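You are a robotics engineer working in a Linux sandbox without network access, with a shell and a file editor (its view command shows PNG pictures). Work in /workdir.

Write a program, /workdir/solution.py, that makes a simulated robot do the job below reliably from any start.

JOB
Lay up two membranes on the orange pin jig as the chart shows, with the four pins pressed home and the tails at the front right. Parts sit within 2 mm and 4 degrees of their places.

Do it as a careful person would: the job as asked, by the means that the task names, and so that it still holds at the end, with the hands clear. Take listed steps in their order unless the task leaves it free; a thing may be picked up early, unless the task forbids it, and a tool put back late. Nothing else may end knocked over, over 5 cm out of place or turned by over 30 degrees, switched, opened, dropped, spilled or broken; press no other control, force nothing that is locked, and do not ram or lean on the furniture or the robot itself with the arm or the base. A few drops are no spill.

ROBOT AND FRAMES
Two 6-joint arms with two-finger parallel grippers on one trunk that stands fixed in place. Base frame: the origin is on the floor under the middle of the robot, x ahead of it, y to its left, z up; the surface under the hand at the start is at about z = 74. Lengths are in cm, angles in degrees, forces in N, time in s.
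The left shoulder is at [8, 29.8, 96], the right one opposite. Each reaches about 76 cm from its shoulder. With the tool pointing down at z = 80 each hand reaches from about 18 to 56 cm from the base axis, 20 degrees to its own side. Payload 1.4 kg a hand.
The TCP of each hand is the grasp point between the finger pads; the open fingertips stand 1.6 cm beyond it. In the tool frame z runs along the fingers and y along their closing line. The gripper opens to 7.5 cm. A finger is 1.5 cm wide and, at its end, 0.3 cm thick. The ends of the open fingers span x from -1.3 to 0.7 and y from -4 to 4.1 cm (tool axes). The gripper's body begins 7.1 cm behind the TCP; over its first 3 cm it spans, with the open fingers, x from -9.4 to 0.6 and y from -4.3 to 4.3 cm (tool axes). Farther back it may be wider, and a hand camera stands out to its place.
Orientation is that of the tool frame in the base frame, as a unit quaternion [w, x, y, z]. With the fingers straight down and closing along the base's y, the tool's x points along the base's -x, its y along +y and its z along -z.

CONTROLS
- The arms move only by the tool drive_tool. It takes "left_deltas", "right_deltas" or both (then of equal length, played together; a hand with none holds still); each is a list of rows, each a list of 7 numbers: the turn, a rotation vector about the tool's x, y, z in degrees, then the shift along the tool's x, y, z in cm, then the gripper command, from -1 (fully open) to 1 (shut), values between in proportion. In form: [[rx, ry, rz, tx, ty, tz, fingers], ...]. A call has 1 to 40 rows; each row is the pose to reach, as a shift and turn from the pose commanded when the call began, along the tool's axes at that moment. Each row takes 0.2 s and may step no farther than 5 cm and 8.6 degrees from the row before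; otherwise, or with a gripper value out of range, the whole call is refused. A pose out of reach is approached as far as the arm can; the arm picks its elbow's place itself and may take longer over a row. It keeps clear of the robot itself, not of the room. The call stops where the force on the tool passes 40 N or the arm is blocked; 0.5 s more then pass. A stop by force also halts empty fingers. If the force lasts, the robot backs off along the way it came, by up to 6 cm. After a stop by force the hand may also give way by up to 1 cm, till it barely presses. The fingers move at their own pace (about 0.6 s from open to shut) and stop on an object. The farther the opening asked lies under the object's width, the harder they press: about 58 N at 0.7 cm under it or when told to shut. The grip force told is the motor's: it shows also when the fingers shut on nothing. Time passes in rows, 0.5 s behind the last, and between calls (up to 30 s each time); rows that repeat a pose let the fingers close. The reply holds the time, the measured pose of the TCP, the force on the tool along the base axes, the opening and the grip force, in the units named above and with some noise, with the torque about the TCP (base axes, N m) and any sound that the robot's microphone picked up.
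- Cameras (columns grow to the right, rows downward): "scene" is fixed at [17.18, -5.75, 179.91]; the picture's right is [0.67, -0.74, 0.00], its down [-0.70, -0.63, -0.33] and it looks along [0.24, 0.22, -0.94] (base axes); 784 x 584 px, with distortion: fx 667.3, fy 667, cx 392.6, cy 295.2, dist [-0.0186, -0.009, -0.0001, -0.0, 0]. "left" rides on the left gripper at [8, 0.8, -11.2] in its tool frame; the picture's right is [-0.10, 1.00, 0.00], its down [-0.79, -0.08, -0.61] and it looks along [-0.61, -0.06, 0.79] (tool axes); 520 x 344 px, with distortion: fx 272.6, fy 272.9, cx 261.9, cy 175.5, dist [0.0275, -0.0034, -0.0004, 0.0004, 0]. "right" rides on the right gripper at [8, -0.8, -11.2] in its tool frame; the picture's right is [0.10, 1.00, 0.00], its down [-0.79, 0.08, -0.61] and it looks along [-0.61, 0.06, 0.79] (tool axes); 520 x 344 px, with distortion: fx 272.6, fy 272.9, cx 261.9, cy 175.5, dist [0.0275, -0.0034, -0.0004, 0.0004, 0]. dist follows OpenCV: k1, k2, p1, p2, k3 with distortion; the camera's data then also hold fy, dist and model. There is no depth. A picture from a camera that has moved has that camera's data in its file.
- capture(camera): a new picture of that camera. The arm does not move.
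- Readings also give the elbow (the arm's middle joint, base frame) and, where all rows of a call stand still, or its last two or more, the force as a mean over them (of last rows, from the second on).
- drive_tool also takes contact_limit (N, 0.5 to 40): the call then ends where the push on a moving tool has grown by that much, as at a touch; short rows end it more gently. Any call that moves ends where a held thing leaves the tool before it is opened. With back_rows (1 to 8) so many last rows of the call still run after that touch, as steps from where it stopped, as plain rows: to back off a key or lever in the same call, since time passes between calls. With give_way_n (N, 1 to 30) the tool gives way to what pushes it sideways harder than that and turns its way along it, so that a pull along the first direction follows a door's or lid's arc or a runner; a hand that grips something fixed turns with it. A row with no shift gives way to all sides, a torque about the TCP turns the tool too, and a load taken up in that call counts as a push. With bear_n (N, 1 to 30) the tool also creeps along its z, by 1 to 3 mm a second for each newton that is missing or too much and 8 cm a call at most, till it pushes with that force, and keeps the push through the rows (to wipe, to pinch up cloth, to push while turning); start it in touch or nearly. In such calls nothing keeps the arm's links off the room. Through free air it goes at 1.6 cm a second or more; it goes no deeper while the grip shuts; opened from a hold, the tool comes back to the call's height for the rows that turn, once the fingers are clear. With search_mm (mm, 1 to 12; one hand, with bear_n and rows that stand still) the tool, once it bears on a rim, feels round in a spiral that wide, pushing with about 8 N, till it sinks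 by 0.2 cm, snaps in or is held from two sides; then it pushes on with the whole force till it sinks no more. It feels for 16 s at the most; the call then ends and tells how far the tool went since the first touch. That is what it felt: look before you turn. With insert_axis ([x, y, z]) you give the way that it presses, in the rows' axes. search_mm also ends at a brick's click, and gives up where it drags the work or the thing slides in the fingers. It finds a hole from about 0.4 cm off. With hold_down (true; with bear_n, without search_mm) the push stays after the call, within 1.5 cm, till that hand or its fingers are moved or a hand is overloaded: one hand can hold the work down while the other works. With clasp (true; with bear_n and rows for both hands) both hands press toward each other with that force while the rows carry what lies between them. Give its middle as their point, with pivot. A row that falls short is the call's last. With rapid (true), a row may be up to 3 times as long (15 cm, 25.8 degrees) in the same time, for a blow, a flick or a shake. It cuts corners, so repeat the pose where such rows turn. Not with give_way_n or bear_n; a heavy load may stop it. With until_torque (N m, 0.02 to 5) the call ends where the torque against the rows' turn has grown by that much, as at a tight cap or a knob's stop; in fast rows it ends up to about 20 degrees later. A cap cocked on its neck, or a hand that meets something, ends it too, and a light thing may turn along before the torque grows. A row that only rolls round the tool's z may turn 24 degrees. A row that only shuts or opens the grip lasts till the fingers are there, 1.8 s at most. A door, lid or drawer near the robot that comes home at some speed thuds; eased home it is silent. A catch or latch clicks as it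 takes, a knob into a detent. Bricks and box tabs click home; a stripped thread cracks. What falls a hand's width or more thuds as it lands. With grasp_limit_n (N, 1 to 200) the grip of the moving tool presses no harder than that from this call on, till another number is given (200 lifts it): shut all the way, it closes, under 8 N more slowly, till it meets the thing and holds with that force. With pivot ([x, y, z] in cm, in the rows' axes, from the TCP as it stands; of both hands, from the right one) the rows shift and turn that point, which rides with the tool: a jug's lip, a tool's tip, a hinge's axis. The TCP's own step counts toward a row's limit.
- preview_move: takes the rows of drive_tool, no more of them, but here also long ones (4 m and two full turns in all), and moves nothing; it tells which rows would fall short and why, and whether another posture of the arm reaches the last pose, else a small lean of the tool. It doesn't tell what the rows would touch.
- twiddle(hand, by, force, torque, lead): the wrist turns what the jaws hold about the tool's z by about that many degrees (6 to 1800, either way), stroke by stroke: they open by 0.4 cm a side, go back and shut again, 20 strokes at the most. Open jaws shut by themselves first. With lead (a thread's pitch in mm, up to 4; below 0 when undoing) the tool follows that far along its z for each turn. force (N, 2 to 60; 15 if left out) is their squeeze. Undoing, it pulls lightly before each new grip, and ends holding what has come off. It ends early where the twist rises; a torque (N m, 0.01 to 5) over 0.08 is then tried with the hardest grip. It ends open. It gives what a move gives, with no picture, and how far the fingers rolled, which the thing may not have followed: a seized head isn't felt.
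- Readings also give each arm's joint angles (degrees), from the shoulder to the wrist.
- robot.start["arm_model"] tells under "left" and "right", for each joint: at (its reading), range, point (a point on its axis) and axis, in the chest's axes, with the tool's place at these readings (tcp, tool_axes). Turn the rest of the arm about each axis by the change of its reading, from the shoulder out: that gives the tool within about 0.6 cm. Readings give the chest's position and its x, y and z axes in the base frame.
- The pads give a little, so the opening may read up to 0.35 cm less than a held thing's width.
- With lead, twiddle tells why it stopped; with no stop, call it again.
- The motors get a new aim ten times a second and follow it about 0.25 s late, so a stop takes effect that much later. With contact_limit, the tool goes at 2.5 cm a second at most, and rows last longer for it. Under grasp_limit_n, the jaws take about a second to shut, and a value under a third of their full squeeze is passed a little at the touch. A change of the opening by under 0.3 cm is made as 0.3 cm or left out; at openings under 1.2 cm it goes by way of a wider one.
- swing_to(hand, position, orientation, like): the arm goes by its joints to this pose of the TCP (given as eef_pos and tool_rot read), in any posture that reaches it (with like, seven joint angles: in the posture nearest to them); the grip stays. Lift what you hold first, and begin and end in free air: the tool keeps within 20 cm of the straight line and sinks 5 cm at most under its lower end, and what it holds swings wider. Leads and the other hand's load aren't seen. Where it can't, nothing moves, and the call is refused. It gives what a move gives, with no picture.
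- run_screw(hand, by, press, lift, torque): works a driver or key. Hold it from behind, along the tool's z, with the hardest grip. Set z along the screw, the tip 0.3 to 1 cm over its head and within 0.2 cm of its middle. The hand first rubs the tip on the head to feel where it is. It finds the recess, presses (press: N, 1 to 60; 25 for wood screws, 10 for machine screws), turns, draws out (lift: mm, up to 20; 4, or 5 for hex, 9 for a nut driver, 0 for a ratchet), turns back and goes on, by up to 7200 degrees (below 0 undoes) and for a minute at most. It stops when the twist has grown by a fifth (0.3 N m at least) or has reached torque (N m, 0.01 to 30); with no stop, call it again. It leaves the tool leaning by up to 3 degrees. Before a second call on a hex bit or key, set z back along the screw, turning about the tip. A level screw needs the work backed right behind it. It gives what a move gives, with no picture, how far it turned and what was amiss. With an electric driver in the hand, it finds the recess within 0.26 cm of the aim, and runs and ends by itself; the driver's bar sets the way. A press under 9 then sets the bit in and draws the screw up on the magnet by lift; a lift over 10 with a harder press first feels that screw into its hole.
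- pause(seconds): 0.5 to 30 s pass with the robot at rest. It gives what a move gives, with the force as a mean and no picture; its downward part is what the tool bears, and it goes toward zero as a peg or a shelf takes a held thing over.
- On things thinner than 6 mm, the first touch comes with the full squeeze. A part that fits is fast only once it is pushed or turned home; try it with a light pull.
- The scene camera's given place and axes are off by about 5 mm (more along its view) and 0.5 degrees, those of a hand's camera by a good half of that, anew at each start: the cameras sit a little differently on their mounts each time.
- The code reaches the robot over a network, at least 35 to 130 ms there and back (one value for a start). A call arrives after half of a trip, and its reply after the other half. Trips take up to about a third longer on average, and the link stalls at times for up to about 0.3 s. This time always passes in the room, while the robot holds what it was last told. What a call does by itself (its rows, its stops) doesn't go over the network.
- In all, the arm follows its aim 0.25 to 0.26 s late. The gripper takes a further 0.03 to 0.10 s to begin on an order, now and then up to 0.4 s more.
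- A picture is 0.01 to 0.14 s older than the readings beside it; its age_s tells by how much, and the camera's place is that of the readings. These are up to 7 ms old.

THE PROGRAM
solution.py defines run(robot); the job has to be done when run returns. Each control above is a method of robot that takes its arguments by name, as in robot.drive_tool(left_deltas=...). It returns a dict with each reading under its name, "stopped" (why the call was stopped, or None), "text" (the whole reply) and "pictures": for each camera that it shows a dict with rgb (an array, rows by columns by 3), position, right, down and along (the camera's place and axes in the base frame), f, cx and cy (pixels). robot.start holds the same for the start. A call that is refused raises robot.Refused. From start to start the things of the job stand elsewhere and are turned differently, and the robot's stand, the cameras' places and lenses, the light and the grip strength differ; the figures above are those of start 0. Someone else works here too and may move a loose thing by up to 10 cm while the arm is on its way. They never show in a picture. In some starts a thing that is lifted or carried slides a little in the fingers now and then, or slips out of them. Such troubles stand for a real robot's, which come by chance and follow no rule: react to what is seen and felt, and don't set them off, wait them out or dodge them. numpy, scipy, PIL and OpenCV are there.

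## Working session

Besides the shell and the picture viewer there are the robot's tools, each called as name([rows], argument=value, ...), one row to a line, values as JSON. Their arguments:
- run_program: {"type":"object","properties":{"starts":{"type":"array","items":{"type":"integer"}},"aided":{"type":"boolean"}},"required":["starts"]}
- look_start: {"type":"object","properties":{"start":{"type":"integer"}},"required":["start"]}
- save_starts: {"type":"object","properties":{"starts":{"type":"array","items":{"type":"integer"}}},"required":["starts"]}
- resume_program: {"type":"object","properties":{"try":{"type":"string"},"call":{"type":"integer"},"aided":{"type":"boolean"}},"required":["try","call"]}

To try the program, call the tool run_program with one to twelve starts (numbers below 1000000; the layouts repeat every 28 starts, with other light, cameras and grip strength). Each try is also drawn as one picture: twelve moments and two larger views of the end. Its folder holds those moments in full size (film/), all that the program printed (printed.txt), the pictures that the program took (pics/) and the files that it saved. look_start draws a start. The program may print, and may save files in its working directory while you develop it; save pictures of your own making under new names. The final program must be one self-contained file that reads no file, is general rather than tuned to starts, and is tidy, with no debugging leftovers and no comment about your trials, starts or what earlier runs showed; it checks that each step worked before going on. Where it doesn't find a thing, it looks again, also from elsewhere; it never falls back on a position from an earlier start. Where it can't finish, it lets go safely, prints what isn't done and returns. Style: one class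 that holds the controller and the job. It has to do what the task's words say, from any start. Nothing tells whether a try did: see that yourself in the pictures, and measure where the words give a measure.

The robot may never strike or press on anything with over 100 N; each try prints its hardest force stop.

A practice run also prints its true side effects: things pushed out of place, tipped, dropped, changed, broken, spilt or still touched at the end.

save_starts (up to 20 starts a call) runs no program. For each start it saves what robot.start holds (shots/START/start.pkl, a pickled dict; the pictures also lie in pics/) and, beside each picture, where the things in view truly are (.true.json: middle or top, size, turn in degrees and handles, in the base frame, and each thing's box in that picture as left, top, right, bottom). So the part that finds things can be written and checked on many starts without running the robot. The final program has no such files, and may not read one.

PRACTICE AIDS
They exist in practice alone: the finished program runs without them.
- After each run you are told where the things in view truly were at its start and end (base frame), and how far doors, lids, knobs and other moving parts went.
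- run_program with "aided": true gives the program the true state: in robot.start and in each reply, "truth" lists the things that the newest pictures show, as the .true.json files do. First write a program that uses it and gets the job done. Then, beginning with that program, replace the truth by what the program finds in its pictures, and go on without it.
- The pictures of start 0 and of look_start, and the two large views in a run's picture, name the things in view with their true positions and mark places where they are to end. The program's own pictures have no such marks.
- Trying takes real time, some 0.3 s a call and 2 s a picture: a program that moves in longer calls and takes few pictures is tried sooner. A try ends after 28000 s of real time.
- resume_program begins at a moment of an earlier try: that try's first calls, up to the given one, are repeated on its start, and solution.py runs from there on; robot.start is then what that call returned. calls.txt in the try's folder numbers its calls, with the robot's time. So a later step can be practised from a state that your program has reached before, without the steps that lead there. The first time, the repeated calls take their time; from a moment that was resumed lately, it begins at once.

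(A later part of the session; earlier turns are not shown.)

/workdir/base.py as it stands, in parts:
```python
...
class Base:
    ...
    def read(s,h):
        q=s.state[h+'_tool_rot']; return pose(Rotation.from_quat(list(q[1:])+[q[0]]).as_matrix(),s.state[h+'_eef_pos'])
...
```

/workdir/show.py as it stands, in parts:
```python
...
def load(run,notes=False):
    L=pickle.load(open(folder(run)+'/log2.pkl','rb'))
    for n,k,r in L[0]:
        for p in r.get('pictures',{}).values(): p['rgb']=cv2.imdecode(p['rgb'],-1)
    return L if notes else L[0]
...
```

View /workdir/pics/a.png

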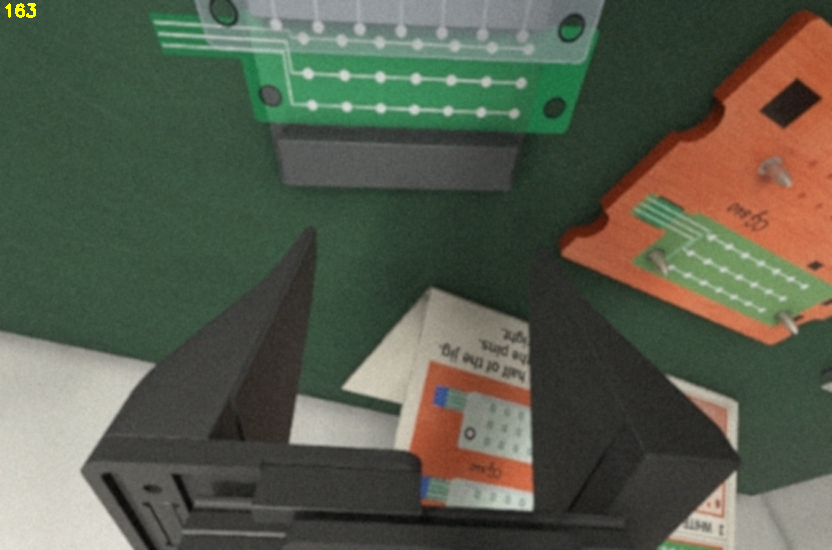

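```bash
cd /workdir && python3 chk.py 45; grep -n "dropped white" runs/045_start19/out.txt; awk '/dropped white/{n++} n>=1' runs/045_start19/out.txt | grep -v "measure \w* jig\|holes\|load " | cut -c1-190 | head -120
```

```text
045_start3 401 cpu 111 pecks 3 plans 11 7:oor 8:oor 152:dropped-green 153:slipped-green 175:dropped-green 176:slipped-green 179:mf 181:mf 224:dropped-white 225:slipped-white 254:ease-jig 309:dropped-white 310:slipped-white 326:dropped-clear 327:slipped-clear 371:dropped-clear 372:slipped-clear
045_start6 184 cpu 68 pecks 4 plans 2 139:dropped-green 140:slipped-green 159:dropped-green 160:slipped-green 163:ease-jig Not finished: a green film could not be laid
045_start19 405 cpu 55 pecks 7 plans 17 128:dropped-green 129:slipped-green 153:ease-rest 178:dropped-green 179:slipped-green 196:dropped-white 197:slipped-white 234:dropped-white 235:slipped-white 238:slide 249:slide 266:FORCE 268:FORCE 278:FORCE 280:FORCE 284:slide 315:FORCE 317:FORCE 327:FORCE 329:FORCE 339:FORCE 341:FORCE 351:FORCE 353:FORCE 363:FORCE 365:FORCE 375:FORCE 377:FORCE 387:FORCE 389:FORCE
045_start21 402 cpu 76 pecks 4 plans 9 115:ease-rest 145:dropped-green 146:slipped-green 149:ease-rest 164:ease-rest 175:ease-jig 271:dropped-white 272:slipped-white 275:ease-rest 308:dropped-white 309:slipped-white 353:dropped-clear 354:slipped-clear 374:dropped-clear 375:slipped-clear
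045_start27 378 cpu 113 pecks 6 plans 10 154:dropped-green 155:slipped-green 185:ease-rest 220:dropped-green 221:slipped-green 238:dropped-white 239:slipped-white 282:dropped-white 283:slipped-white 300:dropped-clear 301:slipped-clear 304:notlaid 321:empty 328:notlaid 345:dropped-clear 346:slipped-clear
045_start53 841 cpu 197 pecks 13 plans 16 59:empty 75:slipped-pin 80:examine-fallen 80:lying 105:examine-fallen 105:lying 235:examine-pin 496:dropped-green 497:slipped-green 513:dropped-white 514:slipped-white 537:dropped-white 538:slipped-white 553:dropped-clear 554:slipped-clear 567:empty 574:notlaid 577:notlaid 590:slipped-clear 593:notlaid 596:notlaid 612:mf 616:mf 620:mf 633:notlaid 636:notlaid 649:slipped-clear 652:notlaid 655:notlaid 666:empty
147:196 dropped white [ 39.93 -10.78  80.02]
178:234 dropped white [55.82 44.23 80.1 ]
196 dropped white [ 39.93 -10.78  80.02]
197 slipped white 0.0 [ 39.87 -11.72  80.38]
200 measure right white fit 1.00 n 230 [1. 1. 1. 0.] tilt 3.5 d [0. 0. 0.] moved [-0.3   0.34  0.56] 6.7 at [ 40.23 -10.66  75.76] -84
200 film plan white left 1 (-5, 0.85, 0, 10, 0, False) True 2.7
203 measure left white fit 1.00 n 231 [1. 1. 1. 0.] tilt 4.1 d [0. 0. 0.] moved [ 0.55 -0.04  0.37] -0.4 at [ 40.24 -11.19  76.16] -85
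205 measure left white fit 1.00 n 231 [1. 1. 1. 0.] tilt 4.2 d [0. 0. 0.] moved [ 0.11 -0.19 -0.03] -0.1 at [ 40.06 -11.32  76.13] -85
207 measure left white fit 1.00 n 230 [1.   0.99 1.   0.  ] tilt 4.3 d [0. 0. 0.] moved [-0.01 -0.    0.  ] -0.0 at [ 40.06 -11.31  76.14] -85
207 approached 2 -0.11 0.15 [0.02 0.21 0.06] False [-4.3, 4.9, 0.9]
222   laid? 0 0 (np.float64(0.95), 219, array([1.  , 0.96, 0.78, 0.  ]), array([ 0.09, -0.04, -0.02]), np.True_, False)
222   laid? 1.9 0 (np.float64(0.39), -100, array([0.36, 0.37, 0.5 , 0.  ]), array([ 0.49, -0.5 ,  1.28]), np.True_, False)
222   laid? 0 1.9 (np.float64(0.3), -158, array([0.32, 0.28, 0.34, 0.  ]), array([0.27, 0.11, 1.97]), np.True_, False)
222   laid? 1.9 1.9 (np.float64(0.39), -114, array([0.56, 0.33, 0.25, 0.  ]), array([1.39, 0.35, 1.14]), np.True_, False)
222 laid white fit 0.95 [ 0.09 -0.04 -0.02] 
222 film plan white left 0 (0, 0.85, 0, 0, 5, False) False 4.6
224 measure left white fit 1.00 n 200 [1. 1. 1. 0.] tilt 1.0 d [0. 0. 0.] moved [0.16 0.19 0.15] 0.0 at [57.87 44.14 75.94] -80
226 measure left white fit 1.00 n 200 [1. 1. 1. 0.] tilt 1.0 d [0. 0. 0.] moved [-0.02  0.11  0.02] -0.0 at [57.97 44.17 75.96] -80
228 measure left white fit 1.00 n 202 [1. 1. 1. 0.] tilt 1.2 d [0. 0. 0.] moved [-0.05  0.03  0.  ] 0.1 at [57.99 44.22 75.96] -80
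228 approached 2 0.06 0.16 [-0.23 -0.19  0.16] False [-10.1, -1.2, 1.1]
234 dropped white [55.82 44.23 80.1 ]
235 slipped white 0.0 [55.81 44.19 80.53]
238 measure left white fit 0.99 n 228 [0.96 1.   1.   0.  ] tilt 14.2 d [0. 0. 0.] moved [-0.53 -2.21  0.03] 0.3 at [53.57 44.36 75.23] -80
238 slide [-0.53  2.95] 2.9875113326055645 inf 0
238 stroke white left [ 1.5 -1.9  1.9] [-0.53  2.95] 0.1
241 measure left white fit 0.90 n 209 [0.7 1.  1.  0. ] tilt 15.1 d [0. 0. 0.] moved [ 0.24  0.14 -0.14] -0.2 at [53.78 44.15 75.13] -80
243 measure left white fit 0.88 n 189 [0.63 1.   1.   0.  ] tilt 15.2 d [0. 0. 0.] moved [ 0.13  0.03 -0.05] -0.1 at [53.84 44.04 75.09] -80
245 measure left white fit 0.86 n 165 [0.58 1.   1.   0.  ] tilt 15.2 d [0. 0. 0.] moved [-0.07  0.02 -0.02] 0.2 at [53.86 44.11 75.07] -80
245 approached 2 0.02 0.11 [ 0.1  -0.04  0.17] False [-1.9, -0.4, 2.6]
247   force [-6.0, -4.9, 7.6]
249 measure left white fit 0.88 n 186 [0.63 1.   1.   0.  ] tilt 15.4 d [0. 0. 0.] moved [-1.67  0.3   0.04] 1.0 at [53.84 45.8  75.21] -79
249 pull [-0.02  1.69  0.14] 1.0
249 slide [-0.58  2.94] 2.710724504107338 inf 0
249 stroke white left [ 1.5 -1.9  1.9] [-0.58  2.94] 0.1
251 measure left white fit 0.94 n 218 [0.82 1.   1.   0.  ] tilt 15.1 d [0. 0. 0.] moved [-0.05 -0.08 -0.  ] -0.1 at [53.76 45.83 75.19] -79
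253 measure left white fit 0.88 n 191 [0.63 1.   1.   0.  ] tilt 15.3 d [0. 0. 0.] moved [ 0.09 -0.01 -0.06] -0.0 at [53.78 45.75 75.12] -79
255 measure left white fit 0.86 n 165 [0.58 1.   1.   0.  ] tilt 15.2 d [0. 0. 0.] moved [ 0.05  0.03 -0.01] 0.0 at [53.82 45.71 75.12] -79
255 approached 2 0.05 0.09 [-0.08 -0.01 -0.02] False [0.1, 0.1, 2.9]
257   force [-3.8, -6.5, 6.7]
259 measure left white fit 0.88 n 185 [0.63 1.   1.   0.  ] tilt 16.0 d [0. 0. 0.] moved [-1.6   0.37 -0.  ] 0.3 at [53.87 47.35 75.24] -79
259 pull [0.05 1.64 0.12] 0.3
259 film plan white left 0 (-5, 0.55, 180, 0, 0, True) True 3.7
263 measure left white fit 1.00 n 128 [1. 1. 1. 0.] tilt 14.5 d [0. 0. 0.] moved [-0.15 -0.42 -0.2 ] 0.5 at [53.5  47.43 74.94] -78
265 measure left white fit 1.00 n 139 [1. 1. 1. 0.] tilt 15.2 d [0. 0. 0.] moved [0.05 0.1  0.  ] -0.3 at [53.6  47.4  74.96] -79
   # 266 drive_tool ["stopped in row 2 (left hand): the force on the tool changed by as much as was asked; the commanded pose now lies on the row's line, as far along as the tool got"]
267 measure left white fit 1.00 n 139 [1. 1. 1. 0.] tilt 15.1 d [0. 0. 0.] moved [ 0.23  0.01 -0.1 ] -0.2 at [53.68 47.19 74.87] -79
   # 268 drive_tool ["stopped in row 3 (left hand): the force on the tool changed by as much as was asked; the commanded pose now lies on the row's line, as far along as the tool got"]
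269 measure left white fit 1.00 n 139 [1. 1. 1. 0.] tilt 15.2 d [0. 0. 0.] moved [0.   0.   0.03] -0.1 at [53.68 47.18 74.9 ] -79
269 approached 3 1.99 0.11 [-0.27  0.94 -0.63] True [-0.8, -0.4, 3.5]
272 measure left white fit 1.00 n 229 [1. 1. 1. 0.] tilt 16.2 d [0. 0. 0.] moved [-0.25  0.12  0.28] 0.1 at [53.67 47.44 75.21] -79
272 film plan white left 0 (-5, 0.59, 180, 0, 0, True) True 2.7
275 measure left white fit 1.00 n 129 [1. 1. 1. 0.] tilt 14.9 d [0. 0. 0.] moved [-0.05 -0.2  -0.2 ] 0.4 at [53.53 47.46 74.96] -78
277 measure left white fit 1.00 n 135 [1. 1. 1. 0.] tilt 15.1 d [0. 0. 0.] moved [ 0.25  0.1  -0.02] -0.4 at [53.68 47.24 74.96] -79
   # 278 drive_tool ["stopped in row 2 (left hand): the force on the tool changed by as much as was asked; the commanded pose now lies on the row's line, as far along as the tool got"]
279 measure left white fit 1.00 n 135 [1. 1. 1. 0.] tilt 15.3 d [0. 0. 0.] moved [ 0.07 -0.02 -0.04] 0.0 at [53.69 47.18 74.92] -79
   # 280 drive_tool ["stopped in row 2 (left hand): the force on the tool changed by as much as was asked; the commanded pose now lies on the row's line, as far along as the tool got"]
281 measure left white fit 1.00 n 136 [1. 1. 1. 0.] tilt 15.2 d [0. 0. 0.] moved [-0.02 -0.01 -0.03] -0.1 at [53.68 47.19 74.89] -79
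281 approached 3 2.02 0.26 [-0.23  0.57 -0.46] True [4.6, 3.3, 3.7]
284 measure left white fit 1.00 n 230 [1. 1. 1. 0.] tilt 16.2 d [0. 0. 0.] moved [-0.26  0.07  0.31] 0.2 at [53.62 47.44 75.21] -79
284 slide [-0.59  2.94] 2.1515095105039084 2.666666666666667 2
284 stroke white left [ 1.5 -1.9  1.9] [-0.59  2.94] 0.2
287 measure left white fit 0.99 n 229 [0.97 1.   1.   0.  ] tilt 15.6 d [0. 0. 0.] moved [ 0.07  0.16 -0.09] 0.0 at [53.81 47.41 75.17] -79
289 measure left white fit 0.88 n 186 [0.62 1.   1.   0.  ] tilt 15.8 d [0. 0. 0.] moved [ 0.14  0.07 -0.03] -0.1 at [53.91 47.29 75.16] -79
291 measure left white fit 0.87 n 167 [0.6 1.  1.  0. ] tilt 15.7 d [0. 0. 0.] moved [-0.02  0.03 -0.02] 0.1 at [53.94 47.31 75.15] -79
291 approached 2 -0.02 0.11 [ 0.13  0.1  -0.  ] False [1.1, -0.5, 0.8]
293   force [-2.0, -4.1, 7.5]
295 measure left white fit 0.88 n 191 [0.63 1.   1.   0.  ] tilt 15.9 d [0. 0. 0.] moved [-1.59  0.34 -0.01] 0.9 at [53.95 48.94 75.26] -78
295 pull [0.01 1.63 0.11] 0.9
295 film plan white left 0 (-5, 0.79, 0, 0, 0, True) True 2.7
299 measure left white fit 1.00 n 231 [1. 1. 1. 0.] tilt 15.2 d [0. 0. 0.] moved [-0.06 -0.18 -0.06] 0.2 at [53.78 48.96 75.15] -77
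301 measure left white fit 1.00 n 231 [1. 1. 1. 0.] tilt 15.6 d [0. 0. 0.] moved [ 0.06  0.13 -0.02] 0.1 at [53.92 48.93 75.16] -77
303 measure left white fit 1.00 n 197 [1. 1. 1. 0.] tilt 15.3 d [0. 0. 0.] moved [ 0.08 -0.06 -0.13] -0.0 at [53.92 48.85 75.02] -77
305 measure left white fit 1.00 n 196 [1. 1. 1. 0.] tilt 15.2 d [0. 0. 0.] moved [-0.08 -0.07 -0.11] 0.1 at [53.86 48.92 74.9 ] -77
305 approached 3 0.74 0.60 [-1.37  0.9   0.38] True [-0.5, -0.9, 15.4]
309 measure left white fit 0.90 n 208 [0.68 1.   1.   0.  ] tilt 1.3 d [0. 0. 0.] moved [-0.36 -1.11 -0.23] 0.8 at [52.79 49.06 74.39] -76
309 film plan white left 0 (-5, 0.82, 0, 0, 0, True) True 3.8
312 measure left white fit 1.00 n 231 [1. 1. 1. 0.] tilt 1.3 d [0. 0. 0.] moved [0.27 0.05 0.15] -0.4 at [52.9  48.81 74.54] -77
314 measure left white fit 1.00 n 231 [1. 1. 1. 0.] tilt 1.4 d [0. 0. 0.] moved [ 0.26  0.12 -0.04] -0.2 at [53.07 48.58 74.49] -77
   # 315 drive_tool ["stopped in row 3 (left hand): the force on the tool changed by as much as was asked; the commanded pose now lies on the row's line, as far along as the tool got"]
316 measure left white fit 1.00 n 223 [1. 1. 1. 0.] tilt 1.4 d [0. 0. 0.] moved [-0.2   0.   -0.01] 0.2 at [53.02 48.78 74.48] -77
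   # 317 drive_tool ["stopped in row 2 (left hand): the force on the tool changed by as much as was asked; the commanded pose now lies on the row's line, as far along as the tool got"]
318 measure left white fit 1.00 n 223 [1. 1. 1. 0.] tilt 1.3 d [0. 0. 0.] moved [-0.03  0.02  0.02] 0.1 at [53.03 48.82 74.5 ] -77
318 approached 3 1.97 0.36 [0.17 1.5  0.05] True [8.5, 1.3, 3.6]
321 measure left white fit 0.90 n 208 [0.68 1.   1.   0.  ] tilt 1.1 d [0. 0. 0.] moved [-0.25 -0.12 -0.1 ] 0.1 at [52.85 49.03 74.4 ] -77
321 film plan white left 0 (-5, 0.81, 0, 0, 0, True) True 3.8
324 measure left white fit 1.00 n 231 [1. 1. 1. 0.] tilt 1.4 d [0. 0. 0.] moved [0.29 0.01 0.1 ] -0.3 at [52.93 48.75 74.5 ] -77
326 measure left white fit 1.00 n 231 [1. 1. 1. 0.] tilt 1.3 d [0. 0. 0.] moved [0.17 0.12 0.01] -0.2 at [53.09 48.61 74.5 ] -77
   # 327 drive_tool ["stopped in row 3 (left hand): the force on the tool changed by as much as was asked; the commanded pose now lies on the row's line, as far along as the tool got"]
328 measure left white fit 1.00 n 222 [0.98 1.   1.   0.  ] tilt 1.4 d [0. 0. 0.] moved [-0.16 -0.04 -0.02] 0.3 at [53.02 48.76 74.48] -77
   # 329 drive_tool ["stopped in row 3 (left hand): the force on the tool changed by as much as was asked; the commanded pose now lies on the row's line, as far along as the tool got"]
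330 measure left white fit 1.00 n 223 [1. 1. 1. 0.] tilt 1.4 d [0. 0. 0.] moved [-0.02  0.01 -0.02] -0.1 at [53.02 48.79 74.46] -77
330 approached 3 2.02 0.40 [ 0.63  1.67 -0.16] True [-6.8, -3.0, 1.7]
333 measure left white fit 0.90 n 208 [0.68 1.   1.   0.  ] tilt 1.4 d [0. 0. 0.] moved [-0.26 -0.13 -0.04] 0.2 at [52.84 49.01 74.42] -77
333 film plan white left 0 (-5, 0.82, 0, 0, 0, True) True 4.0
336 measure left white fit 1.00 n 231 [1. 1. 1. 0.] tilt 1.0 d [0. 0. 0.] moved [0.32 0.1  0.18] -0.1 at [53.02 48.73 74.59] -77
338 measure left white fit 1.00 n 231 [1. 1. 1. 0.] tilt 1.3 d [0. 0. 0.] moved [ 0.15  0.05 -0.08] -0.3 at [53.1  48.59 74.51] -77
   # 339 drive_tool ["stopped in row 3 (left hand): the force on the tool changed by as much as was asked; the commanded pose now lies on the row's line, as far along as the tool got"]
340 measure left white fit 1.00 n 223 [1. 1. 1. 0.] tilt 1.4 d [0. 0. 0.] moved [-0.24 -0.01 -0.04] 0.3 at [53.03 48.82 74.47] -77
   # 341 drive_tool ["stopped in row 3 (left hand): the force on the tool changed by as much as was asked; the commanded pose now lies on the row's line, as far along as the tool got"]
342 measure left white fit 1.00 n 223 [1. 1. 1. 0.] tilt 1.4 d [0. 0. 0.] moved [-0.01 -0.   -0.03] -0.1 at [53.02 48.83 74.44] -77
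342 approached 3 1.98 0.25 [0.15 1.71 0.32] True [6.6, 2.1, 4.6]
345 measure left white fit 0.90 n 208 [0.68 1.   1.   0.  ] tilt 1.1 d [0. 0. 0.] moved [-0.24 -0.13 -0.06] 0.4 at [52.84 49.03 74.38] -76
345 film plan white left 0 (-5, 0.81, 0, 0, 0, True) True 3.7
348 measure left white fit 1.00 n 231 [1. 1. 1. 0.] tilt 1.3 d [0. 0. 0.] moved [0.21 0.06 0.17] -0.4 at [52.95 48.84 74.55] -77
350 measure left white fit 1.00 n 231 [1. 1. 1. 0.] tilt 1.4 d [0. 0. 0.] moved [ 0.2   0.09 -0.06] -0.1 at [53.08 48.66 74.49] -77
   # 351 drive_tool ["stopped in row 3 (left hand): the force on the tool changed by as much as was asked; the commanded pose now lies on the row's line, as far along as the tool got"]
352 measure left white fit 1.00 n 223 [1. 1. 1. 0.] tilt 1.1 d [0. 0. 0.] moved [-0.16  0.    0.01] 0.2 at [53.05 48.81 74.5 ] -77
   # 353 drive_tool ["stopped in row 3 (left hand): the force on the tool changed by as much as was asked; the commanded pose now lies on the row's line, as far along as the tool got"]
354 measure left white fit 1.00 n 223 [1. 1. 1. 0.] tilt 1.5 d [0. 0. 0.] moved [-0.01 -0.02 -0.03] 0.0 at [53.03 48.83 74.47] -77
354 approached 3 1.98 0.28 [-0.18  1.98  0.16] True [0.4, -0.5, 3.3]
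357 measure left white fit 0.90 n 208 [0.68 1.   1.   0.  ] tilt 1.2 d [0. 0. 0.] moved [-0.18 -0.1  -0.06] 0.2 at [52.89 48.98 74.42] -76
357 film plan white left 0 (-5, 0.85, 0, 0, 0, True) True 3.8
360 measure left white fit 1.00 n 231 [1. 1. 1. 0.] tilt 1.5 d [0. 0. 0.] moved [ 0.19 -0.01  0.1 ] -0.3 at [52.93 48.79 74.52] -77
362 measure left white fit 1.00 n 231 [1. 1. 1. 0.] tilt 1.5 d [0. 0. 0.] moved [0.22 0.14 0.03] -0.2 at [53.12 48.61 74.54] -77
   # 363 drive_tool ["stopped in row 3 (left hand): the force on the tool changed by as much as was asked; the commanded pose now lies on the row's line, as far along as the tool got"]
364 measure left white fit 1.00 n 223 [1. 1. 1. 0.] tilt 1.6 d [0. 0. 0.] moved [-0.22 -0.04 -0.05] 0.2 at [53.03 48.82 74.49] -77
   # 365 drive_tool ["stopped in row 3 (left hand): the force on the tool changed by as much as was asked; the commanded pose now lies on the row's line, as far along as the tool got"]
366 measure left white fit 1.00 n 223 [1. 1. 1. 0.] tilt 1.5 d [0. 0. 0.] moved [ 0.01  0.   -0.02] 0.0 at [53.03 48.81 74.47] -77
366 approached 3 2.01 0.25 [0.18 1.72 0.22] True [-6.5, -3.9, 1.6]
369 measure left white fit 0.90 n 208 [0.68 1.   1.   0.  ] tilt 1.0 d [0. 0. 0.] moved [-0.27 -0.12 -0.08] 0.5 at [52.85 49.05 74.4 ] -76
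369 film plan white left 0 (-5, 0.81, 0, 0, 0, True) True 3.8
372 measure left white fit 1.00 n 231 [1. 1. 1. 0.] tilt 1.4 d [0. 0. 0.] moved [ 0.25 -0.01  0.15] -0.5 at [52.9  48.8  74.54] -77
```

```bash
cd /workdir && python3 - <<'E'
import glob,re
tot=0
for f in sorted(glob.glob('runs/0*_start*/out.txt')):
    if int(f[5:8])<19: continue
    L=open(f).read().split('\n'); tot+=sum(' film plan' in l for l in L)
    for i,l in enumerate(L):
        if re.match(r'\d+ slipped (green|white|clear)',l) and not any('dropped' in x for x in L[max(0,i-3):i]):
            app=[x for x in L[:i] if re.match(r'\d+ measure \w+ (green|white|clear)',x)][-1]
            nxt=[x for x in L[i:] if re.match(r'\d+ (measure \w+ (green|white|clear)|laid)',x)][:1]
            print(f[5:17],l,'| from',app.split()[0],app[app.index(' at '):],'| to',nxt and (nxt[0][nxt[0].index(' at '):] if ' at ' in nxt[0] else nxt[0]), nxt and re.findall(r'tilt [\d.]+',nxt[0]))
print(tot)
E
```

```text
Traceback (most recent call last):
  File "<stdin>", line 10, in <module>
ValueError: substring not found
```

```bash
cd /workdir && python3 - <<'E'
import glob,re
tot=0
def at(x): return x[x.index(' at '):] if ' at ' in x else x[:90]
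for f in sorted(glob.glob('runs/0*_start*/out.txt')):
    if int(f[5:8])<19: continue
    L=open(f).read().split('\n'); tot+=sum(' film plan' in l for l in L)
    for i,l in enumerate(L):
        if re.match(r'\d+ slipped (green|white|clear)',l) and not any('dropped' in x for x in L[max(0,i-3):i]):
            app=[x for x in L[:i] if re.match(r'\d+ measure \w+ (green|white|clear)',x)][-1]
            nxt=[x for x in L[i:] if re.match(r'\d+ (measure \w+ (green|white|clear)|laid)',x)][:1]
            print(f[5:17],l,'| from',app.split()[0],at(app),'| to',nxt and at(nxt[0]), nxt and re.findall(r'tilt [\d.]+',nxt[0]))
print(tot)
E
```

```text
023_start1/o 221 slipped white 3.96 [54.03 35.23 83.83] | from 216 216 measure left white fit 1.00 n 174 [1. 1. 1. 0.] tilt 1.6 d [0. 0. 0.] moved [-0.02 -0. | to 223 measure left white fit 0.86 n 140 [0.55 1.   0.   0.  ] tilt 5.4 d [0. 0. 0.] moved [  ['tilt 5.4']
023_start7/o 212 slipped white 4.82 [53.18 40.01 78.33] | from 209 209 measure left white fit 1.00 n 173 [1. 1. 1. 0.] tilt 1.1 d [0. 0. 0.] moved [-0.03  0. | to 215 measure left white fit 1.00 n 156 [1. 1. 1. 0.] tilt 1.1 d [0. 0. 0.] moved [-0.15 -0. ['tilt 1.1']
023_start7/o 280 slipped clear 2.39 [38.21 46.25 83.63] | from 274 274 measure left clear fit 0.99 n 171 [0.96 1.   1.   0.  ] tilt 2.3 d [0. 0. 0.] moved [  | to 282 measure left clear fit 1.00 n 196 [1. 1. 1. 0.] tilt 2.7 d [0. 0. 0.] moved [-3.4  -2. ['tilt 2.7']
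026_start2/o 760 slipped green 2.65 [44.11  1.81 77.52] | from 757  at [44.01  1.92 74.95] -108 | to [] []
027_start15/ 151 slipped green 4.21 [ 56.04 -21.03  80.42] | from 147  at [ 56.31 -20.88  76.01] -71 | to  at [ 60.58 -19.65  74.18] -71 ['tilt 6.2']
029_start12/ 233 slipped clear 3.17 [ 39.5  -47.6   78.08] | from 231  at [ 39.58 -47.76  73.9 ] -100 | to  at [ 39.72 -47.76  74.04] -100 ['tilt 0.8']
032_start26/ 286 slipped green 4.1 [38.08  6.23 79.08] | from 281  at [37.97  6.32 75.37] -76 | to  at [38.29  6.38 75.23] -76 ['tilt 0.8']
032_start27/ 365 slipped white 4.86 [49.47 25.11 78.63] | from 361  at [49.93 24.99 75.56] -127 | to  at [49.86 24.71 75.33] -126 ['tilt 1.1']
032_start27/ 378 slipped white 4.73 [49.7  24.93 78.3 ] | from 374  at [49.79 25.11 75.29] -125 | to  at [49.78 24.78 75.27] -125 ['tilt 1.7']
032_start27/ 391 slipped white 4.61 [49.86 24.83 78.46] | from 387  at [49.67 25.23 75.3 ] -125 | to  at [49.67 24.88 75.3 ] -125 ['tilt 1.9']
032_start27/ 404 slipped white 4.57 [50.15 25.03 78.59] | from 400  at [49.59 25.21 75.29] -125 | to  at [49.48 25.04 75.31] -125 ['tilt 1.5']
032_start27/ 417 slipped white 4.58 [50.07 25.18 78.41] | from 413  at [49.39 25.43 75.3 ] -124 | to  at [49.2  25.11 75.31] -124 ['tilt 1.5']
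032_start27/ 430 slipped white 4.6 [49.65 25.3  78.61] | from 426  at [49.14 25.55 75.3 ] -123 | to  at [48.96 25.22 75.26] -124 ['tilt 1.5']
045_start53/ 590 slipped clear 4.45 [41.59  7.31 78.11] | from 586  at [41.62  6.76 75.22] -88 | to 593 laid clear fit 0.00 None [] []
045_start53/ 649 slipped clear 4.56 [41.52  7.39 78.34] | from 645  at [41.61  6.86 75.23] -87 | to 652 laid clear fit 0.00 None [] []
479
```

```bash
cd /workdir && cat > t56.py <<'E'
from show import load
import sys
L=load(sys.argv[1]); a,b=int(sys.argv[2]),int(sys.argv[3]); names=sys.argv[4].split(','); near=eval(sys.argv[5]); last=None
for i in range(a,min(b,len(L))):
    T=L[i][2].get('truth')
    if not T: continue
    s=' | '.join('%s %s %s t%s'%(t['name'][:9],t['centre'],t['yaw'],t['tilt']) for t in T if any(n in t['name'] for n in names) and abs(t['centre'][0]-near[0])<near[2] and abs(t['centre'][1]-near[1])<near[2])
    if s!=last: print(i,s)
    last=s
E
python3 t56.py 45_19 236 312 rest,white,clear "(50,45,18)"; python3 show.py 45_19 2 1 238 245 265 309; grep -l " slide " runs/*/out.txt
```

```text
236 clear key [41.1, 38.2, 76.0] -80.0 t0 | white spa [54.4, 43.0, 75.3] -80.0 t16 | film rest [49.6, 41.7, 75.0] -80.0 t0
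247 clear key [41.2, 39.4, 76.0] -79.0 t0 | white spa [54.4, 44.5, 75.3] -79.0 t16 | film rest [49.6, 43.0, 75.0] -79.0 t0
248 clear key [41.2, 39.4, 76.0] -79.0 t0 | white spa [54.4, 44.6, 75.3] -79.0 t16 | film rest [49.6, 43.0, 75.0] -79.0 t0
257 clear key [41.3, 40.6, 76.0] -78.0 t0 | white spa [54.5, 46.1, 75.3] -79.0 t17 | film rest [49.6, 44.4, 75.0] -78.0 t0
258 clear key [41.3, 40.6, 76.0] -78.0 t0 | white spa [54.5, 46.2, 75.3] -78.0 t17 | film rest [49.6, 44.4, 75.0] -78.0 t0
293 clear key [41.4, 41.9, 76.0] -77.0 t0 | white spa [54.5, 47.8, 75.3] -77.0 t17 | film rest [49.7, 45.8, 75.0] -77.0 t0
304 clear key [41.4, 41.9, 76.0] -77.0 t0 | white spa [54.5, 47.8, 75.3] -77.0 t17 | film rest [49.7, 45.9, 75.0] -77.0 t0
306 clear key [41.2, 41.7, 76.0] -76.0 t0 | white spa [53.7, 47.6, 74.5] -76.0 t0 | film rest [49.4, 45.7, 75.0] -76.0 t0
runs/032_start26/out.txt
runs/032_start27/out.txt
runs/041_start21/out.txt
runs/041_start27/out.txt
runs/045_start19/out.txt
runs/045_start53/out.txt
```

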